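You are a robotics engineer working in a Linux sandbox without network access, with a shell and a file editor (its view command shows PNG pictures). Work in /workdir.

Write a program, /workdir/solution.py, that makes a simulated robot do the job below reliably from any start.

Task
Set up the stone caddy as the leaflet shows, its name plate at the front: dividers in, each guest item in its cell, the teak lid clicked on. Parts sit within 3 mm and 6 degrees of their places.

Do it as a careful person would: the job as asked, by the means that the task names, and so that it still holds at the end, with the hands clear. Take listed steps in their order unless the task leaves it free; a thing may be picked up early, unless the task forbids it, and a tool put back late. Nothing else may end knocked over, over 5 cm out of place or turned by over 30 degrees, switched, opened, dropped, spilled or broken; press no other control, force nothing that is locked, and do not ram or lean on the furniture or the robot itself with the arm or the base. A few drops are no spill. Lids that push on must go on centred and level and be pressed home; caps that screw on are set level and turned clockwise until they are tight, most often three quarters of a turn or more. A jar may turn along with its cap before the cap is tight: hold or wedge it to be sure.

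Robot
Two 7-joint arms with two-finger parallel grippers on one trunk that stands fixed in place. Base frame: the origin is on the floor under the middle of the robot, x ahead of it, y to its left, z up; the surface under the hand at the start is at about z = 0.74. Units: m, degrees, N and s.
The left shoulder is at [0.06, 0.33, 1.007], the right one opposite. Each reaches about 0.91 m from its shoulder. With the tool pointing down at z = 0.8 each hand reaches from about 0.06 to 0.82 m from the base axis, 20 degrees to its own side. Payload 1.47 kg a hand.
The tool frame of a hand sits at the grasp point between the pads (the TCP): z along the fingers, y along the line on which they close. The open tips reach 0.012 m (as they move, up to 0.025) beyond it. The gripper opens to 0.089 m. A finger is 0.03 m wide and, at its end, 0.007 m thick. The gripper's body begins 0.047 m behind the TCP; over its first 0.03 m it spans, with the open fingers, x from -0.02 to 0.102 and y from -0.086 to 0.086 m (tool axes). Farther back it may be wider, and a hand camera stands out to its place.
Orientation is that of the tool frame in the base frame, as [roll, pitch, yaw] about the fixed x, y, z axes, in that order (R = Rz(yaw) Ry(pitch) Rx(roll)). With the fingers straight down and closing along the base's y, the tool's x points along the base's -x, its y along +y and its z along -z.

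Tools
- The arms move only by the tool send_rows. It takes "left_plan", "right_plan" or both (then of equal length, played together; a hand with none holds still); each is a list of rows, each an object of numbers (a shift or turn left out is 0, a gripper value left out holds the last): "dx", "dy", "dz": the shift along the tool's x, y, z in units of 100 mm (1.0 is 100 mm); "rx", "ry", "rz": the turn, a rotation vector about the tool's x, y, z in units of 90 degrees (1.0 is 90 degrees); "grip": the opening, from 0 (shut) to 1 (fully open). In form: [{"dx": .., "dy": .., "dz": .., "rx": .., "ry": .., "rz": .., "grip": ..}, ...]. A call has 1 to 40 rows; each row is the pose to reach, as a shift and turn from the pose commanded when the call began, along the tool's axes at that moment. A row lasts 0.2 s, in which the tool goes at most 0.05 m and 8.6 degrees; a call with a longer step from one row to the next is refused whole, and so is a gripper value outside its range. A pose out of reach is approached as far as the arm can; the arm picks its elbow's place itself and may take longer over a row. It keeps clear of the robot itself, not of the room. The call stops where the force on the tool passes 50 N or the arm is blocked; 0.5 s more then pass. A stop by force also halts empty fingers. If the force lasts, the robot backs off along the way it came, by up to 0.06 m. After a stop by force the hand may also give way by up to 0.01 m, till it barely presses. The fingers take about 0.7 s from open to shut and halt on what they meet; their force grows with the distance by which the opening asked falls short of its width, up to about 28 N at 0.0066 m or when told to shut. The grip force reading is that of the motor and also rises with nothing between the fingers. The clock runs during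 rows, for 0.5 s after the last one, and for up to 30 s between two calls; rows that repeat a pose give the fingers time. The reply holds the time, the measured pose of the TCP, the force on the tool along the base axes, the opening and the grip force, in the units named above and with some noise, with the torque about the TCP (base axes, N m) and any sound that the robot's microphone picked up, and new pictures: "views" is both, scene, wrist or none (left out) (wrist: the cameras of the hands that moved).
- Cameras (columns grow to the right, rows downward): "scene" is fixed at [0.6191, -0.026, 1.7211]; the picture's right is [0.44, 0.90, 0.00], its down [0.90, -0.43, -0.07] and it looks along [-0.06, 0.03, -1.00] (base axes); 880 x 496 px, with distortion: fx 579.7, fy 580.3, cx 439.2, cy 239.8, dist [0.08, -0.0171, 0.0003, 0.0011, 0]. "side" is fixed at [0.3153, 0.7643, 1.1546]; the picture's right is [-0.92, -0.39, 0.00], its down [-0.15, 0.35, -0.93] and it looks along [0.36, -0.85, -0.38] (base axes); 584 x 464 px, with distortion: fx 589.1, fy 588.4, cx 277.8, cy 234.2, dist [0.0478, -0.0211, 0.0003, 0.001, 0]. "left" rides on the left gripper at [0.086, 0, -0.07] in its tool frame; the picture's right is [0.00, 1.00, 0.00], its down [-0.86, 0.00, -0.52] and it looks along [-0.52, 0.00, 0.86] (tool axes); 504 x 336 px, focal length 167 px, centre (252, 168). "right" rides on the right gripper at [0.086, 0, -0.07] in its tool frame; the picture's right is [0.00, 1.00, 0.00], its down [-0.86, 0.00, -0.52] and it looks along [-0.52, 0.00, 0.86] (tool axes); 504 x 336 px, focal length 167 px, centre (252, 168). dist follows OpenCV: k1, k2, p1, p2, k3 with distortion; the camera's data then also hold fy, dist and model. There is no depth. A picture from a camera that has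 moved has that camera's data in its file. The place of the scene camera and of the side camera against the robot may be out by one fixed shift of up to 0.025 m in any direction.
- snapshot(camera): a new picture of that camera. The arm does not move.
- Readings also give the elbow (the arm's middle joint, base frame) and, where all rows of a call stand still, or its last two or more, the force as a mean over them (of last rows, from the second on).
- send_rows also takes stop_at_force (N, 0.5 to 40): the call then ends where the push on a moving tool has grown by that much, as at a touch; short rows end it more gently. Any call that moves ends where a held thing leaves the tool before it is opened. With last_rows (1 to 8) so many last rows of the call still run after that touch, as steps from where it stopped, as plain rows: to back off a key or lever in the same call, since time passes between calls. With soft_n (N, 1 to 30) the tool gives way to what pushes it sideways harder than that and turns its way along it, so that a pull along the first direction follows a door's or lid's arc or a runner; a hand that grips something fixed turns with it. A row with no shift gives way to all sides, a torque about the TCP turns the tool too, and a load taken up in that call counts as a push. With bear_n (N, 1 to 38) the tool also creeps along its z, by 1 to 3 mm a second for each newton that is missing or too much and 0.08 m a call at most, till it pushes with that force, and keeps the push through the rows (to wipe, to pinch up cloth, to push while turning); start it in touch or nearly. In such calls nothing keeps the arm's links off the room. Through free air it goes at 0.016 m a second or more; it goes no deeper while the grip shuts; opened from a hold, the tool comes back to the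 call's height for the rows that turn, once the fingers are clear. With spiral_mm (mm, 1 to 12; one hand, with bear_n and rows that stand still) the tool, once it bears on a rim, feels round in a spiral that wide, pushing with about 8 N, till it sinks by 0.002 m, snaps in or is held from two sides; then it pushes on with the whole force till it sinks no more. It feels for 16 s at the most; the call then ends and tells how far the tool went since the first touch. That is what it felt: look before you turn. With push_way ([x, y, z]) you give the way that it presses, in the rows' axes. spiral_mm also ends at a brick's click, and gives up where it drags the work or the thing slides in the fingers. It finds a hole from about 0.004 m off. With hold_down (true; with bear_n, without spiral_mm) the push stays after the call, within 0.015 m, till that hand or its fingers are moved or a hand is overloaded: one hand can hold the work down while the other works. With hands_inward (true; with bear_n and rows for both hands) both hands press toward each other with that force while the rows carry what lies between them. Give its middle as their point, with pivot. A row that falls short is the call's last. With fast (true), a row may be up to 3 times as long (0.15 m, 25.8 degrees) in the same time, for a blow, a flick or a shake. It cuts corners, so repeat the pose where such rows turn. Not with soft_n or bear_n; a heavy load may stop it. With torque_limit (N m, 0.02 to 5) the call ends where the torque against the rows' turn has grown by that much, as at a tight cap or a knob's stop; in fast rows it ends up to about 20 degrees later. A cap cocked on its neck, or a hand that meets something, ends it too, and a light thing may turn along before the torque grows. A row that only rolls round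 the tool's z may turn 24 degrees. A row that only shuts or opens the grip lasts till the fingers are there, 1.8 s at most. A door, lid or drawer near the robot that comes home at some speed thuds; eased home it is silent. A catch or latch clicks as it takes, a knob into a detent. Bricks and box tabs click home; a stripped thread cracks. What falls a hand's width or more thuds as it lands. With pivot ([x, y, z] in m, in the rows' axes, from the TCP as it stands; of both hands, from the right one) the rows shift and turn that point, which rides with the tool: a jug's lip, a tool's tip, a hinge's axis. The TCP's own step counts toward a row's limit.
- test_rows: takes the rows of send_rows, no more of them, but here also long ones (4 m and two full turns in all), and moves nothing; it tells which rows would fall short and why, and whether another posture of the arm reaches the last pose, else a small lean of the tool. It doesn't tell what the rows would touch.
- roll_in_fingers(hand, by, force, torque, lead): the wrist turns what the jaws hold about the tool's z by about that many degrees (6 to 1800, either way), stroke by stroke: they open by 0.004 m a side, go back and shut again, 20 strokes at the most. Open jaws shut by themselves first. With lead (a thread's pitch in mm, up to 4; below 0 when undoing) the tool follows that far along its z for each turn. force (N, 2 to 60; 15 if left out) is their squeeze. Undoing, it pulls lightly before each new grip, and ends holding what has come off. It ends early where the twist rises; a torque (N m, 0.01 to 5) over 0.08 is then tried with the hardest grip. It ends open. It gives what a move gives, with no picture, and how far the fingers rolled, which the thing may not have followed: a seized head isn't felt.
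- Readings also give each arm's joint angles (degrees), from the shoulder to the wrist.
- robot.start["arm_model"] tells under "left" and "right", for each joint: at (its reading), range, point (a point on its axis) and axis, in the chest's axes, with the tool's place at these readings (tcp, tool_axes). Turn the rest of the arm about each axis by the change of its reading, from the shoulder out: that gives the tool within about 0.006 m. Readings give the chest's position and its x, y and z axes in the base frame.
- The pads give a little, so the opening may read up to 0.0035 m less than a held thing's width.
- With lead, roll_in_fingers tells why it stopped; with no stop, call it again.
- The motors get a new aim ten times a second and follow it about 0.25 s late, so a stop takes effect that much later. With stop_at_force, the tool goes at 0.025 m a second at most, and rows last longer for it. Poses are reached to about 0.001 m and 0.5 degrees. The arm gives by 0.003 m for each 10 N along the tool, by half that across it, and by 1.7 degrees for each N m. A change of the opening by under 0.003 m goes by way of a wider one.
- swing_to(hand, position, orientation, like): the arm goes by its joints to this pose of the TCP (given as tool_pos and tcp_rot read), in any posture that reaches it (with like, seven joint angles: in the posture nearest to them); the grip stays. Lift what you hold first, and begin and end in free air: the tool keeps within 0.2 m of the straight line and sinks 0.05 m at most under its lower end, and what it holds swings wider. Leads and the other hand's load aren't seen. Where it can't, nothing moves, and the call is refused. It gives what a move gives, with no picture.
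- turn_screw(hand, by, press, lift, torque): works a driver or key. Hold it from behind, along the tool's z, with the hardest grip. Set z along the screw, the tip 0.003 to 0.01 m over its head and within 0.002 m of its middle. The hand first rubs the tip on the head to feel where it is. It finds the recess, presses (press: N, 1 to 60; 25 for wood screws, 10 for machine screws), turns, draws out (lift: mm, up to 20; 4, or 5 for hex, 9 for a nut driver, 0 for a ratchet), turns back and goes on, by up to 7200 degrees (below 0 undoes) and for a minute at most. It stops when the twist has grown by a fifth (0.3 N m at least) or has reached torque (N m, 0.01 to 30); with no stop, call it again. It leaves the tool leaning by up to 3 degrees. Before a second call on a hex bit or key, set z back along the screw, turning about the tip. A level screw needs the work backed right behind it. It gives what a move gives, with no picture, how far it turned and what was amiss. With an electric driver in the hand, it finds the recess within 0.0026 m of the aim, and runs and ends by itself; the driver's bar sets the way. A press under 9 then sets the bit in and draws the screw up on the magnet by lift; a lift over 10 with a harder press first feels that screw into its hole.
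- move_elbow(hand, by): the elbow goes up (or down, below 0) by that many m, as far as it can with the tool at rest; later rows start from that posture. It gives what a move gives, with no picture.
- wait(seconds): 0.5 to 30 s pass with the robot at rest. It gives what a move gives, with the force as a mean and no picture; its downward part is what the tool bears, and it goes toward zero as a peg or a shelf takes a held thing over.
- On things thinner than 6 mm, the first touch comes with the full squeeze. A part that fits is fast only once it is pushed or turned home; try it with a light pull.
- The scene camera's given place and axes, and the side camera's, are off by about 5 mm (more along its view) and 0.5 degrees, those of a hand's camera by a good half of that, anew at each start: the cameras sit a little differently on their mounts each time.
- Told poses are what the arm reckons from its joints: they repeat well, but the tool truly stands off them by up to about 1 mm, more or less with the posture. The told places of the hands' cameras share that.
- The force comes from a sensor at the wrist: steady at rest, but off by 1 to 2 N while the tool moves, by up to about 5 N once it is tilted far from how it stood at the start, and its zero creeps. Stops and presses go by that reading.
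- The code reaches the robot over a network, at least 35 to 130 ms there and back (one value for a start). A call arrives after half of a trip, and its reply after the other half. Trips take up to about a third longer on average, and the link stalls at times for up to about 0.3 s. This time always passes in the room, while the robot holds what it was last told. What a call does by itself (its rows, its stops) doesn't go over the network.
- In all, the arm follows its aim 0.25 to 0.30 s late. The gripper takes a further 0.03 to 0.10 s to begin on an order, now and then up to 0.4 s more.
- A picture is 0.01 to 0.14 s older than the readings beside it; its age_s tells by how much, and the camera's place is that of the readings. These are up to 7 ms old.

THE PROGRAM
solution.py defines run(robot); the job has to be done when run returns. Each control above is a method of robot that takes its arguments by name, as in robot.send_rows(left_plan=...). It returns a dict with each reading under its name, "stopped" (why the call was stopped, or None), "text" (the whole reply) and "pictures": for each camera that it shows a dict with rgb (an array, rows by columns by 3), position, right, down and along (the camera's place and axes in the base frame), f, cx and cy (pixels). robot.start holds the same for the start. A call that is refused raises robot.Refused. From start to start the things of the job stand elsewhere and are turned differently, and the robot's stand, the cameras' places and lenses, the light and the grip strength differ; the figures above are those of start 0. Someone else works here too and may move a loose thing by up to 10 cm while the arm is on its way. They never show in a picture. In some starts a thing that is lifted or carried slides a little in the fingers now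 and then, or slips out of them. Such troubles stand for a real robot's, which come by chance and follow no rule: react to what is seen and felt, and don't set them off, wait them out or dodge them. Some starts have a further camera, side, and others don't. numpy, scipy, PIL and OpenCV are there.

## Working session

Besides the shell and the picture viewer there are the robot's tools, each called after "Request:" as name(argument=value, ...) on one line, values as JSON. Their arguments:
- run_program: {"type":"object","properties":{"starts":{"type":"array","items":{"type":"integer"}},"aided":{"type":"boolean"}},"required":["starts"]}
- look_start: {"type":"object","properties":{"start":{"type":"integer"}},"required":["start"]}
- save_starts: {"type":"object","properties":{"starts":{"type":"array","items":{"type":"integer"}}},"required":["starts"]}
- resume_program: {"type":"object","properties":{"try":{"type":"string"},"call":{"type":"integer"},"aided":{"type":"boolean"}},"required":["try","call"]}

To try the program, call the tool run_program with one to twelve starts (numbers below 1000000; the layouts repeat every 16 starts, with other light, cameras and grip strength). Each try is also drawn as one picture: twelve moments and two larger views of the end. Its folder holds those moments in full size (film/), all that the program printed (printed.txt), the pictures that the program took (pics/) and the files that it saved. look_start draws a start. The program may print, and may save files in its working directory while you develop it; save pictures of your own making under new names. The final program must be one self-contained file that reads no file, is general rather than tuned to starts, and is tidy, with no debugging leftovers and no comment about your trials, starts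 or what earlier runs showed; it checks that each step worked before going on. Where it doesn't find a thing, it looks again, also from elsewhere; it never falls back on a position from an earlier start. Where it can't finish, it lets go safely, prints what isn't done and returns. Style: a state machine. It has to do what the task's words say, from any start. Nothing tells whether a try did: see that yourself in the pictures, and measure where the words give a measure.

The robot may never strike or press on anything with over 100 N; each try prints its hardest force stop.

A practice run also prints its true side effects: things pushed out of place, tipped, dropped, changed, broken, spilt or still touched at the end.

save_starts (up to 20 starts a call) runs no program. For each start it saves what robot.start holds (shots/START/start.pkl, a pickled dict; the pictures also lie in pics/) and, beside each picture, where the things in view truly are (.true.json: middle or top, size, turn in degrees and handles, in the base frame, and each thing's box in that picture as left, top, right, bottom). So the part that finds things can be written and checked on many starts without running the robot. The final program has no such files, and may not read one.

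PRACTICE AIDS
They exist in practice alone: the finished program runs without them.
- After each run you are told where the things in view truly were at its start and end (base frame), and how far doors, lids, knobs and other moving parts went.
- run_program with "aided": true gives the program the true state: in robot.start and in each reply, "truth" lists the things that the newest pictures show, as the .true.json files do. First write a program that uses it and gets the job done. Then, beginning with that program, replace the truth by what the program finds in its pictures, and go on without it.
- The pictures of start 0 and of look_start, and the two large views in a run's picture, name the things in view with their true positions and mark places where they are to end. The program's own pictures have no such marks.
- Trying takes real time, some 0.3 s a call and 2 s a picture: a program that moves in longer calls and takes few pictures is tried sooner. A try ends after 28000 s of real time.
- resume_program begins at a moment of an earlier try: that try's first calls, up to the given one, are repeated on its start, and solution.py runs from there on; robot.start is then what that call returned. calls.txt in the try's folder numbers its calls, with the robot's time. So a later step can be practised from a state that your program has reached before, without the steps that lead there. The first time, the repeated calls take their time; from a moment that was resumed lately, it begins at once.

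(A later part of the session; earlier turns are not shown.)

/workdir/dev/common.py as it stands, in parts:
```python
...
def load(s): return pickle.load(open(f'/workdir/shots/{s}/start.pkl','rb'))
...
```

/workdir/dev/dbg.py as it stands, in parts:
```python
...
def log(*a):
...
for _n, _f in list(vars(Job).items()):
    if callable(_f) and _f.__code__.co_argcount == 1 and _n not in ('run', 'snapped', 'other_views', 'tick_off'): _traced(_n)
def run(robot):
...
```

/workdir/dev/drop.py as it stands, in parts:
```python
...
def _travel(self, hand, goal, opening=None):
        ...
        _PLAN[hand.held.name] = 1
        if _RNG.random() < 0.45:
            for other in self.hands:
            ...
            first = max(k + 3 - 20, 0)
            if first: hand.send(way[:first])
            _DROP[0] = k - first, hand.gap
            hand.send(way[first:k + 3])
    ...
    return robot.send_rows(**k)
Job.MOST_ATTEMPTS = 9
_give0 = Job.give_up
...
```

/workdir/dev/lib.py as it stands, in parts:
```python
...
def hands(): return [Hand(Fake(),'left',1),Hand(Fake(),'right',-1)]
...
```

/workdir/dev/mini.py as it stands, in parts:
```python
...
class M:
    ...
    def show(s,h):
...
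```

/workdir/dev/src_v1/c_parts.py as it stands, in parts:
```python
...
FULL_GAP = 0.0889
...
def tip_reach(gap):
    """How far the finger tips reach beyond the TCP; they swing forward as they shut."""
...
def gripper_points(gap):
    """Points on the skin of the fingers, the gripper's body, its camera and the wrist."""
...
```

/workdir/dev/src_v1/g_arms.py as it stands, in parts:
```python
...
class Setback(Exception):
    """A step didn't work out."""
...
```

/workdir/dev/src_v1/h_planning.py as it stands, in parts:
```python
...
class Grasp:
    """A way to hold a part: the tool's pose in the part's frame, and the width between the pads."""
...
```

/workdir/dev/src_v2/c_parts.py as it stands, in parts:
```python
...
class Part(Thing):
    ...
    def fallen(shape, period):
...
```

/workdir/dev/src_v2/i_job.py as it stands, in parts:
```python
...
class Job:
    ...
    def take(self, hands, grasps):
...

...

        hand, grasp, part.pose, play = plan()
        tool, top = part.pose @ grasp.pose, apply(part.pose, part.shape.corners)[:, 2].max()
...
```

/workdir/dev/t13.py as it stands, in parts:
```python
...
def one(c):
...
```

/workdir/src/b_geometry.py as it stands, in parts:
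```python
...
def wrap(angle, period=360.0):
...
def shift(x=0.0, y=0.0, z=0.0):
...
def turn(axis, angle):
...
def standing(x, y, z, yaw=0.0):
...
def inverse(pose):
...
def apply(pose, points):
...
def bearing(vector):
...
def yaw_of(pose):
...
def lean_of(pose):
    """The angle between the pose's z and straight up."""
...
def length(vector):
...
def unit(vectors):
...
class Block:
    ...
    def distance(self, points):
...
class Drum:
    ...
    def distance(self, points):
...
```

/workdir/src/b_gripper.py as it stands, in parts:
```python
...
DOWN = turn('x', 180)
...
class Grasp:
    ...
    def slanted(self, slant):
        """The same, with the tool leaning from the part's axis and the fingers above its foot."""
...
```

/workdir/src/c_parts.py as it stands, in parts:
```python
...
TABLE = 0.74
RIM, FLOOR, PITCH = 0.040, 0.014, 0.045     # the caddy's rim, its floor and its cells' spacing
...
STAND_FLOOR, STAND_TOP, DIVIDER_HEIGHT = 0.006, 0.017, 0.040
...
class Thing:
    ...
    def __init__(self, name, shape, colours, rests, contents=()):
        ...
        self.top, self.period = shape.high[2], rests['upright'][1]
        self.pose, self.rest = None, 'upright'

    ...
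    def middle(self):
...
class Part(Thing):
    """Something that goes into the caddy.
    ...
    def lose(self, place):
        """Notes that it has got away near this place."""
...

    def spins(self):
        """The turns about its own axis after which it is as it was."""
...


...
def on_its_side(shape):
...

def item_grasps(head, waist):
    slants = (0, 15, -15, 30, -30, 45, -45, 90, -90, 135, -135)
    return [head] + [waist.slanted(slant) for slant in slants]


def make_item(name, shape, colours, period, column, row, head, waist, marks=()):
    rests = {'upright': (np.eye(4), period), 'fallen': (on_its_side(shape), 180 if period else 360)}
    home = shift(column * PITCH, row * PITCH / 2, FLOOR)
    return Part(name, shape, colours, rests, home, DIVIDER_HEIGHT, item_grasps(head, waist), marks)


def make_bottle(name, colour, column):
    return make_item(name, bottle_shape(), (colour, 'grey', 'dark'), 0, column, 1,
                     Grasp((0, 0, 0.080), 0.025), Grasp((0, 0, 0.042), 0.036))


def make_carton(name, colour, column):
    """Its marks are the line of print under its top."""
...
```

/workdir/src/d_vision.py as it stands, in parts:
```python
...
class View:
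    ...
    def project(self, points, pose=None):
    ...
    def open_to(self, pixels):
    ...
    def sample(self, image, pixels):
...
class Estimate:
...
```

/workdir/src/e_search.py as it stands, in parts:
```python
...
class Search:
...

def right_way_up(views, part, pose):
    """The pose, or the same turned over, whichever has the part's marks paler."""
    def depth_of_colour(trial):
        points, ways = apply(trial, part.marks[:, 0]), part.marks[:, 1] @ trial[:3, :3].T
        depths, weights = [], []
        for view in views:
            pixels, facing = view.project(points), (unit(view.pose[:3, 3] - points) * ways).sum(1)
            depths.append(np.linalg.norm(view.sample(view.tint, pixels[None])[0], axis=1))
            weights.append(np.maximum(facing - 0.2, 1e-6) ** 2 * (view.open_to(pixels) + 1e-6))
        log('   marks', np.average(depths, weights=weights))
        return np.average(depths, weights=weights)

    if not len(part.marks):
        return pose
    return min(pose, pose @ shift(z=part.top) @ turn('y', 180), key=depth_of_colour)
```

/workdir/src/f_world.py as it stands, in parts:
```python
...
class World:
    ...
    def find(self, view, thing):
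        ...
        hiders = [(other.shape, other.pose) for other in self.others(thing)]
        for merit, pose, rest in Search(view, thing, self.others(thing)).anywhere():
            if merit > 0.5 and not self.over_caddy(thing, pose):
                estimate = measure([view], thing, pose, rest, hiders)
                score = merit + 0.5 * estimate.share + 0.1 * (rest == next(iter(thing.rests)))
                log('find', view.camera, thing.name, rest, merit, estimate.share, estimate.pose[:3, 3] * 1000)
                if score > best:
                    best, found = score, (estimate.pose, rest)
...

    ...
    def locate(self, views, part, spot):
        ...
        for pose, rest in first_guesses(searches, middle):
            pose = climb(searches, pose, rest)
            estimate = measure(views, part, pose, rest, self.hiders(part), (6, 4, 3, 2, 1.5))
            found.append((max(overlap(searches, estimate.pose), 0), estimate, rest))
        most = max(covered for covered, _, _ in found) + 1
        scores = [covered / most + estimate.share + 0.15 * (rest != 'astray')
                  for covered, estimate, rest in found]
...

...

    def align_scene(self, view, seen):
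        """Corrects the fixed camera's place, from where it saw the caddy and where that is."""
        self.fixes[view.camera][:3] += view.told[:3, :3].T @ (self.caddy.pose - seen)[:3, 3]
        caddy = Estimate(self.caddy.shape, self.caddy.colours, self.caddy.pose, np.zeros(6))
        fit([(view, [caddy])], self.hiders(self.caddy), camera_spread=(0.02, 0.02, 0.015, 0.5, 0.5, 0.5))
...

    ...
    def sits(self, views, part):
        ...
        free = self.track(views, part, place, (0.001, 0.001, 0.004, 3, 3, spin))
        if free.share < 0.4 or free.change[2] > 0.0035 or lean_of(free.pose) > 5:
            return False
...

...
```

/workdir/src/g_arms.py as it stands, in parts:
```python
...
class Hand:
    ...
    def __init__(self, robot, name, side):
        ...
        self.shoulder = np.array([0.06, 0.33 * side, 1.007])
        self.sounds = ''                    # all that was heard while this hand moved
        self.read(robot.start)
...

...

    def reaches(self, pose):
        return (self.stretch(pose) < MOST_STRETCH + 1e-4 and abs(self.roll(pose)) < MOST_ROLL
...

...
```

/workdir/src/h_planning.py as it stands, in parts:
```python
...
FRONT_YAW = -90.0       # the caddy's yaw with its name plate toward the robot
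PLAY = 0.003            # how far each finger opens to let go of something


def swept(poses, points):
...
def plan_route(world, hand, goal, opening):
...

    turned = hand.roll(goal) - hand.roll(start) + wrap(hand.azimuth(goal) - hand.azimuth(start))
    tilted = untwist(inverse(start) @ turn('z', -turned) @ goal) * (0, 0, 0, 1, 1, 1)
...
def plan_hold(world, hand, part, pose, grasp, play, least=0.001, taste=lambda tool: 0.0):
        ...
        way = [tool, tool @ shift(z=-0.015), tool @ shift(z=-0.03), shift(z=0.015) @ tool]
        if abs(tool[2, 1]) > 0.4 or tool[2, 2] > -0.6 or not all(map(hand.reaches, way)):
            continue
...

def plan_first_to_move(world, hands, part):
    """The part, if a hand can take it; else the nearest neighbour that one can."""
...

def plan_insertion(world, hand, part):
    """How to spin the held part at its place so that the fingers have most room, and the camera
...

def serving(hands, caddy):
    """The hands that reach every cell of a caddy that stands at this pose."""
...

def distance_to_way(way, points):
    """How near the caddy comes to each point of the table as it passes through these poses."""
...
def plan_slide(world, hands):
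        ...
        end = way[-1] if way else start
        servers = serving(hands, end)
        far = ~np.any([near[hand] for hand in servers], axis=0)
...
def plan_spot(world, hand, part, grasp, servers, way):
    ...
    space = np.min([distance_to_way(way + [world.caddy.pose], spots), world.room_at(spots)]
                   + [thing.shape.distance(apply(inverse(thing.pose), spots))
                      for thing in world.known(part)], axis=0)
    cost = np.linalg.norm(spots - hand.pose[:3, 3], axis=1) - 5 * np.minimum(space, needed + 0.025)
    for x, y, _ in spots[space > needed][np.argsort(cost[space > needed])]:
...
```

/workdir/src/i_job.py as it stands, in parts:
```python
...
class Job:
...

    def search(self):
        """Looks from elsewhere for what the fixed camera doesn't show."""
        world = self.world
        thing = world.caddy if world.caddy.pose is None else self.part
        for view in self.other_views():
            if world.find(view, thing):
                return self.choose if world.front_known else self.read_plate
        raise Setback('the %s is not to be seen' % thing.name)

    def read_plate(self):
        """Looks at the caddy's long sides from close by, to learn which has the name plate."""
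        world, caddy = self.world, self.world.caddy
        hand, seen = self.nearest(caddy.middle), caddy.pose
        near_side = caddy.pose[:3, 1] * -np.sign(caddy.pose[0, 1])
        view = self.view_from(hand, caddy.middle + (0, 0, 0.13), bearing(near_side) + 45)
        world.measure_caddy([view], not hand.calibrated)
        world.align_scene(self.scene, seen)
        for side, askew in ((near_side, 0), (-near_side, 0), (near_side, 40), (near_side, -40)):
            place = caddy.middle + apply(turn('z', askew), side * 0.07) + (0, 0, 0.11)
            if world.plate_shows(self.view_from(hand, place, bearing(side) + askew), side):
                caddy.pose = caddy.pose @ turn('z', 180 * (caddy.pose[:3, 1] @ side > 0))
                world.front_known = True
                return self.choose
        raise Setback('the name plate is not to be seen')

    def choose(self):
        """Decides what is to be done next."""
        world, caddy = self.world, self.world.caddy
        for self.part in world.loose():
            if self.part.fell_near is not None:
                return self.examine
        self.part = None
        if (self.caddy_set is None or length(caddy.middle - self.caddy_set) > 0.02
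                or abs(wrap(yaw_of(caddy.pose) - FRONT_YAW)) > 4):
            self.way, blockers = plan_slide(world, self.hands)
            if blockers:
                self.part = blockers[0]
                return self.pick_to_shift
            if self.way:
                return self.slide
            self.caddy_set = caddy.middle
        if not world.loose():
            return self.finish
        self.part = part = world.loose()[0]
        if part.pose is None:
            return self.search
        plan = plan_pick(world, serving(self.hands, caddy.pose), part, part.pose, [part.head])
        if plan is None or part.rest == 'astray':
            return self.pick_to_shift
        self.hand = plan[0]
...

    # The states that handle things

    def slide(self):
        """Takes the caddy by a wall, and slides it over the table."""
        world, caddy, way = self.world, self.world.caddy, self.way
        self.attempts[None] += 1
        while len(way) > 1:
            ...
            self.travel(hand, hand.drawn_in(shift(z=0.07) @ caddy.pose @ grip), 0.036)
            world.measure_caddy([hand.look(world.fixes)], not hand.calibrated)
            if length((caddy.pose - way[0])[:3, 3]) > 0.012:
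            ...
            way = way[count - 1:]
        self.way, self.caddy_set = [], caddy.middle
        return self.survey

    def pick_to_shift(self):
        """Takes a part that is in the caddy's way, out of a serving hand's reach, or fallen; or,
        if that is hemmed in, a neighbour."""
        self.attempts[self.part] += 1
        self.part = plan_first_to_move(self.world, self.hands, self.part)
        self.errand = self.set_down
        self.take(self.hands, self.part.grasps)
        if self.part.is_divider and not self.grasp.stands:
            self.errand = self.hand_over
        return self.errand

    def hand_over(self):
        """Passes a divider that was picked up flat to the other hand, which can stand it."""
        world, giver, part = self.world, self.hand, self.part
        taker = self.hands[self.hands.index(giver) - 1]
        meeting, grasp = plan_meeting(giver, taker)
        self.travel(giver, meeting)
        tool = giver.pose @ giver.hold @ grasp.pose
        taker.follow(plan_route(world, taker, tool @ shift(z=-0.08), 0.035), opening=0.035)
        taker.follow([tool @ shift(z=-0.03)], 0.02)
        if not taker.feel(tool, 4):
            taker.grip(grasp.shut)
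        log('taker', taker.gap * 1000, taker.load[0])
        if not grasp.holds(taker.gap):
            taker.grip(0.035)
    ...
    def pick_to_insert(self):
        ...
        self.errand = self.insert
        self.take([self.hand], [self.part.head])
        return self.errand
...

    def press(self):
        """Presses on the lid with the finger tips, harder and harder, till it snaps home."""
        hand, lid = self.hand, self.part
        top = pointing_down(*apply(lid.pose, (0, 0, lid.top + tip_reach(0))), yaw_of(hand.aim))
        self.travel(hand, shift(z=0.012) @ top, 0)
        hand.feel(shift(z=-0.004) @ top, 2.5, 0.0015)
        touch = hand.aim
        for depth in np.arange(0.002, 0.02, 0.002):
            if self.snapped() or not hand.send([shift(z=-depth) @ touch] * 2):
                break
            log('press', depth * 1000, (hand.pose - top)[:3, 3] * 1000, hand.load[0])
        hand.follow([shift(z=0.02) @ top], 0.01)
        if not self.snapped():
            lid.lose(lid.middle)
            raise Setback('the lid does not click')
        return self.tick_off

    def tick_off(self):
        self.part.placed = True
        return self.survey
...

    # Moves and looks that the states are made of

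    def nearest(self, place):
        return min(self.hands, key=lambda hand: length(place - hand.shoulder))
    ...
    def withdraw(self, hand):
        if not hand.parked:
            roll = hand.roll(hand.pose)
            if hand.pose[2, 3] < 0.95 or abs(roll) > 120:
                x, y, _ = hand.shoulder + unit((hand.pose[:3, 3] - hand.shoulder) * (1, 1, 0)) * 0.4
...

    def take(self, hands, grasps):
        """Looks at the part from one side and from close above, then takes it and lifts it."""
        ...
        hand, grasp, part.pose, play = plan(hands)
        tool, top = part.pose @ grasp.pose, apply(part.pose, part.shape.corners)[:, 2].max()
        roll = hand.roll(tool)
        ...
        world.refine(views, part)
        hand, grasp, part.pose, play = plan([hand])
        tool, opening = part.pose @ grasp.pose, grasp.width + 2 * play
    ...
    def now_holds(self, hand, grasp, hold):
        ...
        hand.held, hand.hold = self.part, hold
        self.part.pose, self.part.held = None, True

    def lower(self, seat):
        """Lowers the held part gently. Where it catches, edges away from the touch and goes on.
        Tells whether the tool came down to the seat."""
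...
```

```bash
cd /workdir; cp -r src dev/src_v3; python - <<'EOF'
def sub(path, old, new, count=1):
    s=open(path).read()
    assert s.count(old)>=1, (path, old)
    open(path,'w').write(s.replace(old,new) if count==0 else s.replace(old,new,count))
def between(path, a, b, new):
    s=open(path).read(); i=s.index(a); j=s.index(b,i) if b else len(s)
    open(path,'w').write(s[:i]+new+s[j:])

# arms
sub('src/g_arms.py','''    def reaches(self, pose):''','''    def wound(self):
        """The present roll, on the side to which the last joint is truly turned."""
        joint = self.reply[self.name + '_joint angles'][6] * self.side
        return joint + wrap(self.roll(self.aim) - joint)

    def reaches(self, pose):''')
sub('src/h_planning.py','hand.roll(goal) - hand.roll(start) + wrap','hand.roll(goal) - hand.wound() + wrap')
sub('src/i_job.py','''            roll = hand.roll(hand.pose)
            if hand.pose''','''            roll = hand.wound()
            if hand.pose''')

# parts
between('src/c_parts.py','def item_grasps','def make_bottle','''def item_grasps(head, waist):
    slants = (0, 15, -15, 30, -30, 45, -45, 90, -90, 135, -135)
    return [head] + [waist.slanted(slant) for slant in slants]


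def make_item(name, shape, colours, period, column, row, head, waist, marks=()):
    """An item that is short enough can also be taken from end to end."""
    rests = {'upright': (np.eye(4), period), 'fallen': (on_its_side(shape), 180 if period else 360)}
    home, size = shift(column * PITCH, row * PITCH / 2, FLOOR), shape.high[2]
    grasps = item_grasps(head, waist)
    if size < FULL_GAP - 0.024:
        grasps += [Grasp((0, 0.004, size / 2), size, waist.gentle, turn('x', -90) @ turn('z', spin))
                   for spin in (0, 180)]
    return Part(name, shape, colours, rests, home, DIVIDER_HEIGHT, grasps, marks)


''')
sub('src/c_parts.py','''    def spins(self):''','''    def turned_over(self, pose):
        return pose @ shift(z=self.top) @ turn('y', 180)

    def spins(self):''')
sub('src/c_parts.py',"self.pose, self.rest = None, 'upright'","self.pose, self.rest = None, next(iter(rests))")

# search
between('src/e_search.py','def right_way_up',None,'''def right_way_up(views, part, pose):
    """For a part whose outline is the same both ways up: the pose or the same turned over,
    whichever has the marks paler; in doubt, the more upright one."""
    def depth_of_colour(trial):
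        points, ways = apply(trial, part.marks[:, 0]), part.marks[:, 1] @ trial[:3, :3].T
        depths, weights = [], []
        for view in views:
            pixels, facing = view.project(points), (unit(view.pose[:3, 3] - points) * ways).sum(1)
            depths.append(np.linalg.norm(view.sample(view.tint, pixels[None])[0], axis=1))
            weights.append(np.maximum(facing - 0.2, 1e-6) ** 2 * (view.open_to(pixels) + 1e-6))
        log('   marks', np.average(depths, weights=weights))
        return np.average(depths, weights=weights)

    def doubt(trial):
        return (depth_of_colour(trial) if len(part.marks) else 0) - 0.05 * trial[2, 2]

    return pose if len(part.shape.solids) > 1 else min(pose, part.turned_over(pose), key=doubt)
''')

# world
between('src/f_world.py','        for merit, pose, rest in Search(view, thing, self.others(thing)).anywhere():','                log(',
'''        for merit, pose, rest in Search(view, thing, self.others(thing)).anywhere():
            mistaken = {rest, thing.rest} == {'racked', 'upright'}      # they look alike from afar
            if merit > 0.5 and not mistaken and not self.over_caddy(thing, pose):
                estimate = measure([view], thing, pose, rest, hiders)
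                score = merit + 0.5 * estimate.share + 0.1 * (rest == thing.rest)
''')
between('src/f_world.py','            pose = climb(searches, pose, rest)\n','        most = max(','''            pose = climb(searches, pose, rest)
            for start in (pose, part.turned_over(pose))[:1 if rest in ('upright', 'racked') else 2]:
                estimate = measure(views, part, start, rest, self.hiders(part), (6, 4, 3, 2, 1.5))
                found.append((max(overlap(searches, estimate.pose), 0), estimate, rest))
''')
between('src/f_world.py','    def align_scene(','        caddy = Estimate(','''    def align_scene(self, view):
        """Corrects the fixed camera's place by the caddy, which has been measured from close by."""
        seen = climb([Search(view, self.caddy, [])], self.caddy.pose, self.caddy.rest)
        self.fixes[view.camera][:3] += view.told[:3, :3].T @ (self.caddy.pose - seen)[:3, 3]
''')
sub('src/f_world.py',"        if free.share < 0.4 or free.change[2]","        if free.share < 0.4 or free.matched < 20 or free.change[2]")

# planning
sub('src/h_planning.py','abs(tool[2, 1]) > 0.4 or','abs(tool[2, 1]) > 0.72 or')
between('src/h_planning.py','def plan_first_to_move','def plan_insertion','''def hemming(world, hands, part):
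    """The loose item that keeps the hands from taking the part, if there is one."""
    near = [other for other in world.loose() if other.pose is not None and not other.is_divider
            and length(other.middle - part.middle) < 0.15 and other is not part]
    poses = {other: other.pose for other in near}
    try:
        for other in sorted(near, key=lambda other: length(other.middle - part.middle)):
            other.pose = None
            if plan_pick(world, hands, part, part.pose, part.grasps):
                return other
        return None
    finally:
        for other, pose in poses.items():
            other.pose = pose


def plan_drag(world, hands, part):
    """How to drag the part into free room, with both finger tips resting on its top: the hand,
    its pose there and the stroke."""
    skin, fingers = apply(part.pose, part.shape.skin), gripper_points(FORK)
    column = part.middle + np.arange(0, 0.07, 0.001)[:, None] * (0, 0, 1)
    top = column[part.shape.distance(apply(inverse(part.pose), column)) < 0][-1]
    axis = max((part.pose[:2, :3] * (part.shape.high - part.shape.low)).T, key=length)
    options = []
    for hand, flip, lean in itertools.product(hands, (0, 180), (0, 30, -30)):
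        tool = (pointing_down(*top, bearing(axis) + flip) @ shift(0.014 * np.sign(lean))
                @ turn('y', -lean) @ shift(-0.014 * np.sign(lean), 0, -tip_reach(FORK)))
        for heading in range(0, 360, 30):
            stroke = apply(turn('z', bearing(axis) + heading), (0.04, 0, 0))
            way = [shift(z=0.03) @ tool] + [shift(*stroke * s) @ tool for s in (0, 0.5, 1)]
            if all(map(hand.reaches, way)) and world.clearance(swept(way, fingers), part) > 0.001:
                room = sum(world.clearance(skin + stroke * s, part) for s in (0.25, 0.5, 1))
                score = room - abs(lean) / 3000 - 0.2 * max(hand.stretch(way[-1]), 0.55)
                options.append((score, hand, tool, stroke))
    if not options:
        raise Setback('no hand can get at the %s' % part.name)
    return max(options, key=lambda option: option[0])[1:]


''')
sub('src/h_planning.py','''PLAY = 0.003            # how far each finger opens to let go of something
''','''PLAY = 0.003            # how far each finger opens to let go of something
FORK = 0.014            # the gap between the finger tips for dragging something
''')
between('src/h_planning.py','def serving(','def distance_to_way','''def serving(hands, caddy, spare=0.0):
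    """The hands that reach every cell of a caddy that stands at this pose, with length to spare."""
    cells = apply(caddy, [(x, y, 0) for x in (-PITCH, PITCH) for y in (-PITCH / 2, PITCH / 2)])
    return [hand for hand in hands
            if all(hand.stretch(pointing_down(x, y, 0.96, 0)) < 0.635 - spare for x, y, _ in cells)]


''')
sub('src/h_planning.py','servers = serving(hands, end)','servers = serving(hands, end, 0.012 if way else 0)')
sub('src/h_planning.py','''                   + [thing.shape.distance(apply(inverse(thing.pose), spots))
                      for thing in world.known(part)], axis=0)''','''                   + [thing.shape.distance(apply(inverse(thing.pose), spots))
                      - 0.07 * (thing.rest in ('fallen', 'astray')) for thing in world.known(part)],
                   axis=0)''')

# job
between('src/i_job.py','    def read_plate(self):','    # The states that handle things','''    def read_plate(self):
        """Looks at the caddy's long sides from close by, to learn which has the name plate.
        If it shows on neither, the caddy is turned, so that its far side can be seen better."""
        world, caddy = self.world, self.world.caddy
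        hand = self.nearest(caddy.middle)
        near_side = caddy.pose[:3, 1] * -np.sign(caddy.pose[0, 1])
        view = self.view_from(hand, caddy.middle + (0, 0, 0.13), bearing(near_side) + 45)
        world.measure_caddy([view], not world.fixes[hand.name].any())
        world.align_scene(self.scene)
        front = -near_side
        for side, askew in ((near_side, 0), (-near_side, 0), (near_side, 40), (near_side, -40)):
            place = caddy.middle + apply(turn('z', askew), side * 0.07) + (0, 0, 0.11)
            if world.plate_shows(self.view_from(hand, place, bearing(side) + askew), side):
                front, world.front_known = side, True
                break
        caddy.pose = caddy.pose @ turn('z', 180 * (caddy.pose[:3, 1] @ front > 0))
        return self.choose

    def choose(self):
        """Decides what is to be done next, and by which hand."""
        state = self.next_step()
        needs_camera = state in (self.examine, self.pick_to_shift, self.pick_to_insert)
        return self.calibrate if needs_camera and not self.hand.calibrated else state

    def calibrate(self):
        """Views the caddy from all round, to learn how the hand's camera sits on its mount."""
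        world, hand, caddy = self.world, self.hand, self.world.caddy
        yaws = sorted((yaw_of(caddy.pose) + 45 + 90 * i for i in range(4)),
                      key=lambda yaw: hand.roll(pointing_down(*caddy.middle, yaw)))
        views = [self.view_from(hand, caddy.middle + (0, 0, 0.085), yaw) for yaw in yaws]
        world.measure_caddy(views, True)
        if not any(hand.calibrated for hand in self.hands):
            world.align_scene(self.scene)
        hand.calibrated = True
        return self.choose

    def examine(self):
        """Looks from three sides at a part that has fallen, to learn how it lies."""
        world, hand, part = self.world, self.hand, self.part
        spot = world.likely_spot(self.scene, part)
        ahead = bearing(spot - hand.shoulder) + 20 * (self.attempts[part] % 3 - 1)
        views = [self.view_from(hand, spot + (0, 0, 0.09), ahead + yaw) for yaw in (-110, 0, 110)]
        part.pose = None
        if part is world.loose()[0] and not self.way and world.sits(views, part):
            return self.press if part is world.lid else self.tick_off
        if not world.locate(views, part, spot):
            self.attempts[part] += 1
            return self.search
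        part.fell_near = None
        return self.choose

''')
sub('src/i_job.py','world.measure_caddy([hand.look(world.fixes)], not hand.calibrated)','world.measure_caddy([hand.look(world.fixes)], not world.fixes[hand.name].any())')
sub('src/i_job.py','''        self.way, self.caddy_set = [], caddy.middle
        return self.survey''','''        self.way, self.caddy_set = [], caddy.middle
        if length((way[0] - start)[:2, 3]) > 0.05:
            for hand in self.hands:
                hand.calibrated = False
        return self.survey''')
sub('src/i_job.py','''        world, caddy, way = self.world, self.world.caddy, self.way
        self.attempts[None] += 1''','''        world, caddy, way, start = self.world, self.world.caddy, self.way, self.way[0]
        self.attempts[None] += 1''')
between('src/i_job.py','    def pick_to_shift(self):','    def hand_over(self):','''    def pick_to_shift(self):
        """Takes a part that is in the way, out of a serving hand's reach, or fallen."""
        self.attempts[self.part] += 1
        self.errand = self.set_down
        self.take(self.part.grasps)
        if self.part.is_divider and not self.grasp.stands:
            self.errand = self.hand_over
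        return self.errand

    def drag(self):
        """Draws a part that the fingers can't get round away from what it lies against."""
        part = self.part
        self.attempts[part] += 1
        hand, tool, stroke = plan_drag(self.world, self.hands, part)
        part.fell_near = part.middle
        self.travel(hand, shift(z=0.025) @ tool, FORK)
        if hand.feel(shift(z=-0.008) @ tool, 4, 0.002):
            hand.feel(shift(*stroke - (0, 0, 0.001)) @ hand.aim, 10)
            log('dragged', part.name, stroke * 1000, (hand.pose - tool)[:3, 3] * 1000, hand.load[0])
            part.lose(part.middle + stroke)
        hand.follow([hand.drawn_in(shift(z=0.04) @ hand.aim)], 0.01)
        return self.survey

''')
sub('src/i_job.py','self.take([self.hand], [self.part.head])','self.take([self.part.head])')
between('src/i_job.py','    def press(self):','    def tick_off','''    def press(self):
        """Presses on the lid with the finger tips, harder and harder, till it has snapped home and
        bears a firm push."""
        hand, lid = self.hand, self.part
        top = pointing_down(*apply(lid.pose, (0, 0, lid.top + tip_reach(0))), yaw_of(hand.aim))
        self.travel(hand, shift(z=0.012) @ top, 0)
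        if hand.feel(shift(z=-0.004) @ top, 2.5, 0.0015):
            touch = hand.aim
            for depth in np.arange(0.002, 0.02, 0.002):
                if depth > 0.011 and self.snapped() or not hand.send([shift(z=-depth) @ touch] * 2):
                    break
                log('press', depth * 1000, (hand.pose - top)[:3, 3] * 1000, hand.load[0])
        hand.follow([shift(z=0.02) @ top], 0.01)
        if not self.snapped():
            lid.lose(lid.middle)
            raise Setback('the lid does not click')
        return self.tick_off

''')
sub('src/i_job.py','''    # Moves and looks that the states are made of

''','''    # Decisions, moves and looks that the states are made of

    def next_step(self):
        """Fallen parts are looked at first; then the caddy is set, and the next part goes in."""
        world, caddy = self.world, self.world.caddy
        for self.part in world.loose():
            if self.part.fell_near is not None:
                self.hand = self.nearest(self.part.fell_near)
                return self.examine
        self.part = None
        if (self.caddy_set is None or length(caddy.middle - self.caddy_set) > 0.02
                or abs(wrap(yaw_of(caddy.pose) - FRONT_YAW)) > 4
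                or not serving(self.hands, caddy.pose)):
            self.way, blockers = plan_slide(world, self.hands)
            if blockers:
                return self.step_to_shift(blockers[0])
            if self.way:
                return self.slide
            self.caddy_set = caddy.middle
        if not world.loose():
            return self.finish
        self.part = part = world.loose()[0]
        if part.pose is None:
            return self.search
        plan = plan_pick(world, serving(self.hands, caddy.pose), part, part.pose, [part.head])
        if plan is None or part.rest == 'astray':
            return self.step_to_shift(part)
        self.hand = plan[0]
        return self.pick_to_insert

    def step_to_shift(self, part):
        """A part that no hand can take is freed of a neighbour, or else dragged out."""
        self.part = part
        plan = plan_pick(self.world, self.hands, part, part.pose, part.grasps)
        if plan is None:
            other = hemming(self.world, self.hands, part)
            plan = other and plan_pick(self.world, self.hands, other, other.pose, other.grasps)
            if plan is None:
                return self.drag
            self.part = other
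        self.hand = plan[0]
        return self.pick_to_shift

''')
between('src/i_job.py','    def take(self, hands, grasps):','        tool, top = part.pose','''    def take(self, grasps):
        """Looks at the part from one side and from close above, then takes it and lifts it."""
        world, hand, part = self.world, self.hand, self.part

        def plan():
            found = plan_pick(world, [hand], part, part.pose, grasps)
            if found is None:
                raise Setback('the %s hand cannot take the %s' % (hand.name, part.name))
            return found[1:]

        grasp, part.pose, play = plan()
''')
sub('src/i_job.py','hand, grasp, part.pose, play = plan([hand])','grasp, part.pose, play = plan()')
sub('src/i_job.py','''        self.part.pose, self.part.held = None, True
''','''        self.part.pose, self.part.held = None, True
        for either in self.hands:
            either.sounds = ''
''')
sub('src/g_arms.py',"# all that was heard while this hand moved","# what was heard in its moves since the last pick")
sub('dev/dbg.py',"'snapped', 'other_views'","'snapped', 'next_step', 'other_views'")
sub('dev/drop.py',"            if first: hand.send(way[:first])\n","            if first and not hand.send(way[:first]): raise Setback('stopped before the injected drop: %s' % hand.reply['stopped'])\n")
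sub('dev/drop.py',"MOST_ATTEMPTS = 9","MOST_ATTEMPTS = 14")
EOF
sed -n '/def align_scene/,/def plate_shows/p' src/f_world.py; OMP_NUM_THREADS=1 python dev/t13.py '/workdir/runs/024_*/log.txt' | cut -c10-
```

```text
    def align_scene(self, view):
        """Corrects the fixed camera's place by the caddy, which has been measured from close by."""
        seen = climb([Search(view, self.caddy, [])], self.caddy.pose, self.caddy.rest)
        self.fixes[view.camera][:3] += view.told[:3, :3].T @ (self.caddy.pose - seen)[:3, 3]
        caddy = Estimate(self.caddy.shape, self.caddy.colours, self.caddy.pose, np.zeros(6))
        fit([(view, [caddy])], self.hiders(self.caddy), camera_spread=(0.02, 0.02, 0.015, 0.5, 0.5, 0.5))
        for thing in [self.leaflet] + self.loose():
            thing.pose = None
        self.survey(view)

    def plate_shows(self, view, side):
10/098.pkl first short divider true [0.719, 0.13, 0.742] tilt 90: fallen err 1.5 lean 90 4.7s
10/155.pkl first short divider true [0.394, -0.119, 0.76] tilt 0: upright err 1.4 lean 0 5.4s
10/292.pkl body lotion true [0.71, -0.223, 0.786] tilt 0: upright err 0.6 lean 0 4.4s
10/342.pkl shower gel true [0.591, -0.067, 0.826] tilt 0: astray err 1.3 lean 0 5.6s
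10/388.pkl shower gel true [0.586, -0.19, 0.786] tilt 0: upright err 1.2 lean 0 4.3s
10/535.pkl teak lid true [0.505, -0.167, 0.747] tilt 0: upright err 0.5 lean 0 2.3s
10/557.pkl teak lid true [0.505, -0.167, 0.747] tilt 0: upright err 0.3 lean 0 2.1s
12/135.pkl second short divider true [0.549, 0.286, 0.766] tilt 0: NOT FOUND 5.7s
12/145.pkl second short divider true [0.549, 0.286, 0.766] tilt 0: racked err 46.9 lean 0 4.6s
12/331.pkl shampoo true [0.564, -0.018, 0.758] tilt 90: fallen err 0.8 lean 90 5.5s
12/506.pkl bath salts true [0.588, -0.138, 0.769] tilt 0: upright err 1.0 lean 0 4.2s
12/584.pkl cotton jar true [0.459, 0.124, 0.78] tilt 0: NOT FOUND 4.0s
9/090.pkl long divider true [0.609, 0.29, 0.746] tilt 99: astray err 1.9 lean 99 6.8s
9/110.pkl long divider true [0.609, 0.29, 0.746] tilt 99: astray err 1.5 lean 100 6.2s
9/247.pkl shampoo true [0.617, -0.089, 0.758] tilt 90: fallen err 0.7 lean 90 5.7s
9/408.pkl shower cap true [0.541, 0.023, 0.823] tilt 0: astray err 1.2 lean 0 3.9s
9/432.pkl shower cap true [0.541, 0.023, 0.823] tilt 0: astray err 1.0 lean 0 4.3s
9/455.pkl shower cap true [0.457, 0.05, 0.766] tilt 90: astray err 0.9 lean 90 4.9s
9/480.pkl shower cap true [0.481, 0.05, 0.758] tilt 90: fallen err 1.4 lean 90 4.7s
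9/513.pkl cotton jar true [0.618, -0.211, 0.758] tilt 90: fallen err 0.5 lean 90 5.1s
9/582.pkl teak lid true [0.451, 0.085, 0.747] tilt 0: upright err 0.9 lean 0 2.6s
```

```bash
cd /workdir; cat > dev/ed.py <<'EOF'
def sub(path, old, new, count=1):
    path='/workdir/'+path; s=open(path).read()
    assert s.count(old)>=1, (path, old)
    open(path,'w').write(s.replace(old,new) if count==0 else s.replace(old,new,count))
def between(path, a, b, new):
    path='/workdir/'+path; s=open(path).read(); i=s.index(a); j=s.index(b,i) if b else len(s)
    open(path,'w').write(s[:i]+new+s[j:])
EOF
python - <<'EOF'
import sys; sys.path.insert(0,'dev')
from ed import *
between('src/f_world.py','        self.fixes[view.camera][:3] += view.told','        caddy = Estimate(','''        place = self.fixes[view.camera][:3] + view.told[:3, :3].T @ (self.caddy.pose - seen)[:3, 3]
        if length(place) > 0.04:
            raise Setback('the caddy has been moved')
        self.fixes[view.camera][:3] = place
''')
sub('src/f_world.py','''        for thing in [self.leaflet] + self.loose():
            thing.pose = None
''','''        log('aligned', self.fixes[view.camera][:3] * 1000, caddy.share)
        for thing in [self.leaflet] + self.loose():
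            if thing.rest != 'astray':
                thing.pose = None
''')
sub('src/i_job.py','''        caddy.pose = caddy.pose @ turn('z', 180 * (caddy.pose[:3, 1] @ front > 0))
        return self.choose''','''        caddy.pose = caddy.pose @ turn('z', 180 * (caddy.pose[:3, 1] @ front > 0))
        return self.survey if world.front_known else self.choose''')
between('src/i_job.py','    def search(self):','    def read_plate','''    def search(self):
        """Looks from elsewhere for what the fixed camera doesn't show. A part that isn't on the
        table may lie on the caddy."""
        world = self.world
        thing = world.caddy if world.caddy.pose is None else self.part
        for view in self.other_views():
            if world.find(view, thing):
                return self.choose if world.front_known else self.read_plate
        if thing is self.part and thing.fell_near is None:
            thing.lose(world.caddy.middle)
        raise Setback('the %s is not to be seen' % thing.name)

''')
EOF
cat > dev/t15.py <<'EOF'
import sys; sys.path.insert(0,'/workdir/dev')
from lib import *
import lib,time
lib.log=lambda *a:None
H=hands()
w=World(); w.leaflet.pose=standing(0.95,0,TABLE,-90)@w.leaflet.rests['upright'][0]
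w.caddy.pose=standing(0.56,-0.02,TABLE,-90); w.room[:]=1
for idx in (0,1,3,5,7,8,9):
  for i,p in enumerate(w.parts): p.placed=i<idx; p.pose=w.place_of(p) if i<idx else None; p.rest='upright'
  p=w.parts[idx]
  for side in range(4):
   for yaw in (0,180,30,90):
    p.rest='fallen' if 'fallen' in p.rests else 'upright'; d=0.2
    while True:
        p.pose=w.caddy.pose@turn('z',90*side)@shift(0.01,d)@turn('z',90+yaw)@p.rests[p.rest][0]
        if w.clearance(apply(p.pose,p.shape.skin),p)<0.001: break
        d-=0.001
    t0=time.time(); pl=plan_pick(w,H,p,p.pose,p.grasps)
    if pl: out='pick %s slant %.0f w %.0f play %.0f lean %.0f side %.2f'%(pl[0].name,pl[1].slant,pl[1].width*1000,pl[3]*1000,lean_of(pl[2]@pl[1].pose@DOWN),(pl[2]@pl[1].pose)[2,1])
    else:
        try: h,tool,st=plan_drag(w,H,p); out='DRAG %s lean %.0f stroke %s'%(h.name,lean_of(tool@DOWN),np.round(st[:2]*1000))
        except Setback as e: out=str(e)
    if yaw in(0,180) or not pl: print(p.name,side,yaw,np.round(p.middle[:2]-w.caddy.middle[:2],2),out,'%.1f'%(time.time()-t0))
EOF
python dev/t15.py
```

```text
long divider 0 0 [ 0.12 -0.01] pick right slant 90 w 40 play 2 lean 0 side 0.00 0.1
long divider 0 180 [ 0.12 -0.01] pick right slant 90 w 40 play 2 lean 0 side -0.00 0.1
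long divider 0 30 [ 0.12 -0.01] DRAG right lean 30 stroke [40. -0.] 0.1
long divider 0 90 [ 0.07 -0.01] no hand can get at the long divider 0.2
long divider 1 0 [0.01 0.15] pick left slant 90 w 40 play 12 lean 0 side -0.00 0.0
long divider 1 180 [0.01 0.15] pick left slant 90 w 40 play 12 lean 0 side 0.00 0.0
long divider 1 90 [0.01 0.1 ] no hand can get at the long divider 0.2
long divider 2 0 [-0.12  0.01] pick right slant 90 w 40 play 12 lean 0 side -0.00 0.0
long divider 2 180 [-0.12  0.01] pick right slant 90 w 40 play 12 lean 0 side 0.00 0.0
long divider 2 90 [-0.07  0.01] no hand can get at the long divider 0.2
long divider 3 0 [-0.01 -0.15] pick right slant 90 w 40 play 12 lean 0 side -0.00 0.0
long divider 3 180 [-0.01 -0.15] pick right slant 90 w 40 play 12 lean 0 side 0.00 0.0
long divider 3 90 [-0.01 -0.1 ] no hand can get at the long divider 0.3
first short divider 0 0 [ 0.1  -0.01] pick right slant 90 w 40 play 12 lean 0 side 0.00 0.1
first short divider 0 180 [ 0.1  -0.01] pick right slant 90 w 40 play 12 lean 0 side -0.00 0.1
first short divider 0 90 [ 0.07 -0.01] no hand can get at the first short divider 0.3
first short divider 1 0 [0.01 0.12] pick left slant 90 w 40 play 12 lean 0 side -0.00 0.1
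first short divider 1 180 [0.01 0.12] pick left slant 90 w 40 play 12 lean 0 side 0.00 0.1
first short divider 1 90 [0.01 0.1 ] no hand can get at the first short divider 0.3
first short divider 2 0 [-0.1   0.01] pick right slant 90 w 40 play 12 lean 0 side -0.00 0.1
first short divider 2 180 [-0.1   0.01] pick right slant 90 w 40 play 12 lean 0 side 0.00 0.1
first short divider 2 90 [-0.07  0.01] no hand can get at the first short divider 0.4
first short divider 3 0 [-0.01 -0.12] pick right slant 90 w 40 play 12 lean 0 side -0.00 0.1
first short divider 3 180 [-0.01 -0.12] pick right slant 90 w 40 play 12 lean 0 side 0.00 0.1
first short divider 3 90 [-0.01 -0.1 ] no hand can get at the first short divider 0.3
shampoo 0 0 [ 0.07 -0.01] DRAG right lean 0 stroke [40.  0.] 0.7
shampoo 0 180 [ 0.07 -0.01] DRAG right lean 0 stroke [40. -0.] 0.6
shampoo 1 0 [0.01 0.1 ] DRAG left lean 0 stroke [ 0. 40.] 0.8
shampoo 1 180 [0.01 0.1 ] DRAG left lean 0 stroke [ 0. 40.] 0.8
shampoo 2 0 [-0.07  0.01] DRAG left lean 0 stroke [-40.   0.] 1.0
shampoo 2 180 [-0.07  0.01] DRAG left lean 0 stroke [-40.   0.] 0.9
shampoo 3 0 [-0.01 -0.1 ] DRAG right lean 0 stroke [ -0. -40.] 0.7
shampoo 3 180 [-0.01 -0.1 ] DRAG right lean 0 stroke [ -0. -40.] 0.6
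shower gel 0 0 [ 0.07 -0.01] DRAG right lean 30 stroke [40.  0.] 0.6
shower gel 0 180 [ 0.07 -0.01] DRAG right lean 30 stroke [40. -0.] 0.6
shower gel 1 0 [0.01 0.1 ] DRAG left lean 30 stroke [ 0. 40.] 0.6
shower gel 1 180 [0.01 0.1 ] DRAG left lean 30 stroke [ 0. 40.] 0.6
shower gel 2 0 [-0.07  0.01] DRAG left lean 0 stroke [-40.   0.] 0.9
shower gel 2 180 [-0.07  0.01] DRAG left lean 0 stroke [-40.   0.] 1.0
shower gel 3 0 [-0.01 -0.1 ] DRAG right lean 0 stroke [ -0. -40.] 0.7
shower gel 3 180 [-0.01 -0.1 ] DRAG right lean 0 stroke [ -0. -40.] 0.8
shower cap 0 0 [ 0.07 -0.01] pick right slant 90 w 58 play 12 lean 0 side 0.00 0.2
shower cap 0 180 [ 0.07 -0.01] pick right slant 90 w 58 play 12 lean 0 side -0.00 0.2
shower cap 1 0 [0.01 0.1 ] pick left slant 90 w 58 play 12 lean 0 side 0.00 0.2
shower cap 1 180 [0.01 0.1 ] pick left slant 90 w 58 play 12 lean 0 side -0.00 0.2
shower cap 2 0 [-0.07  0.01] pick left slant 90 w 58 play 12 lean 0 side 0.00 0.1
shower cap 2 180 [-0.07  0.01] pick left slant 90 w 58 play 12 lean 0 side -0.00 0.2
shower cap 3 0 [-0.01 -0.1 ] pick right slant 90 w 58 play 12 lean 0 side 0.00 0.1
shower cap 3 180 [-0.01 -0.1 ] pick right slant 90 w 58 play 12 lean 0 side -0.00 0.1
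cotton jar 0 0 [ 0.07 -0.01] pick right slant 90 w 54 play 12 lean 0 side 0.00 0.4
cotton jar 0 180 [ 0.07 -0.01] pick right slant 90 w 54 play 12 lean 0 side -0.00 0.4
cotton jar 0 30 [ 0.08 -0.01] DRAG right lean 0 stroke [40. -0.] 1.0
cotton jar 1 0 [0.01 0.1 ] pick right slant 90 w 54 play 12 lean 0 side 0.00 0.5
cotton jar 1 180 [0.01 0.1 ] pick right slant 90 w 54 play 12 lean 0 side -0.00 0.5
cotton jar 2 0 [-0.07  0.01] pick right slant 90 w 54 play 12 lean 45 side -0.00 0.6
cotton jar 2 180 [-0.07  0.01] pick right slant 90 w 54 play 12 lean 45 side 0.00 0.6
cotton jar 3 0 [-0.01 -0.1 ] pick left slant 90 w 54 play 12 lean 0 side 0.00 0.5
cotton jar 3 180 [-0.01 -0.1 ] pick left slant 90 w 54 play 12 lean 0 side -0.00 0.5
teak lid 0 0 [ 0.07 -0.01] pick right slant 0 w 36 play 2 lean 0 side 0.00 2.6
teak lid 0 180 [ 0.07 -0.01] pick right slant 0 w 36 play 2 lean 0 side 0.00 2.6
teak lid 1 0 [0.01 0.1 ] pick left slant 0 w 36 play 2 lean 0 side 0.00 2.8
teak lid 1 180 [0.01 0.1 ] pick left slant 0 w 36 play 2 lean 0 side 0.00 2.8
teak lid 2 0 [-0.07  0.01] pick left slant 0 w 36 play 12 lean 0 side 0.00 2.0
teak lid 2 180 [-0.07  0.01] pick left slant 0 w 36 play 12 lean 0 side 0.00 2.1
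teak lid 3 0 [-0.01 -0.1 ] pick right slant 0 w 36 play 12 lean 0 side 0.00 1.9
teak lid 3 180 [-0.01 -0.1 ] pick right slant 0 w 36 play 12 lean 0 side 0.00 2.0
```

```bash
cd /workdir; python - <<'EOF'
import sys; sys.path.insert(0,'dev')
from ed import *
between('src/h_planning.py','        for heading in range(0, 360, 30):','    if not options:','''        for heading, lead in itertools.product(range(0, 360, 30), (0, 0.25)):
            stroke = apply(turn('z', bearing(axis) + heading), (0.04, 0, 0))
            way = [shift(*stroke * (lead + s) + (0, 0, z)) @ tool
                   for s, z in ((0, 0), (0, 0.03), (0.5, 0), (1, 0))]
            if all(map(hand.reaches, way)) and world.clearance(swept(way, fingers), part) > 0.001:
                room = sum(world.clearance(skin + stroke * s, part) for s in (0.25, 0.5, 1))
                strain = abs(lean) / 3000 + lead / 10 + 0.2 * max(hand.stretch(way[-1]), 0.55)
                options.append((room - strain, hand, way[0], stroke))
''')
sub('dev/drop.py','_RNG.random() < 0.45','_RNG.random() < 0.4')
EOF
python dev/t15.py | grep -v pick | cut -c1-100 | head -14; python dev/t11.py | cut -c1-150 | grep -v '|' ; dev/build.sh dev/dbg.py dev/drop.py
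```

```text
long divider 0 30 [ 0.12 -0.01] DRAG right lean 30 stroke [40. -0.] 0.2
long divider 0 90 [ 0.07 -0.01] DRAG right lean 0 stroke [40. -0.] 0.4
long divider 1 90 [0.01 0.1 ] DRAG left lean 0 stroke [ 0. 40.] 0.5
long divider 2 90 [-0.07  0.01] DRAG left lean 0 stroke [-40.   0.] 0.6
long divider 3 90 [-0.01 -0.1 ] DRAG right lean 0 stroke [ -0. -40.] 0.5
first short divider 0 90 [ 0.07 -0.01] DRAG right lean 0 stroke [40. -0.] 0.4
first short divider 1 90 [0.01 0.1 ] DRAG left lean 30 stroke [ 0. 40.] 0.5
first short divider 2 90 [-0.07  0.01] DRAG left lean 0 stroke [-40.   0.] 0.6
first short divider 3 90 [-0.01 -0.1 ] DRAG left lean 30 stroke [ -0. -40.] 0.5
shampoo 0 0 [ 0.07 -0.01] DRAG right lean 0 stroke [40.  0.] 0.9
shampoo 0 180 [ 0.07 -0.01] DRAG right lean 0 stroke [40. -0.] 0.9
shampoo 1 0 [0.01 0.1 ] DRAG left lean 0 stroke [ 0. 40.] 1.0
shampoo 1 180 [0.01 0.1 ] DRAG left lean 0 stroke [ 0. 40.] 0.9
shampoo 2 0 [-0.07  0.01] DRAG left lean 0 stroke [-40.   0.] 1.0
    10 [0.52 0.08] ['shampoo']
    shift shampoo left 0 0.012 [0.38 0.11] 2.1 0.3
   relay bath salts ('right', np.float64(14.999999999999996), 0.012)
   5.8s
    5 [ 0.56 -0.02] []
   3.2s
    7 [0.58 0.  ] ['shampoo']
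    shift shampoo right 0 0.012 [ 0.46 -0.06] 1.9 0.3
   relay body lotion ('right', np.float64(29.999999999999993), 0.012)
   relay shower cap ('right', np.float64(29.999999999999993), 0.012)
   5.7s
    2 [ 0.62 -0.08] []
   relay cotton jar ('right', np.float64(14.999999999999996), 0.012)
   2.4s
    17 [0.54 0.06] ['shower cap', 'teak lid']
    shift shower cap left 0 0.012 [0.55 0.24] 0.3 0.0
    shift teak lid left 0 0.012 [0.41 0.08] 1.6 0.3
   relay body lotion ('right', np.float64(14.999999999999996), 0.012)
   5.1s
    15 [0.56 0.02] []
   2.2s
```

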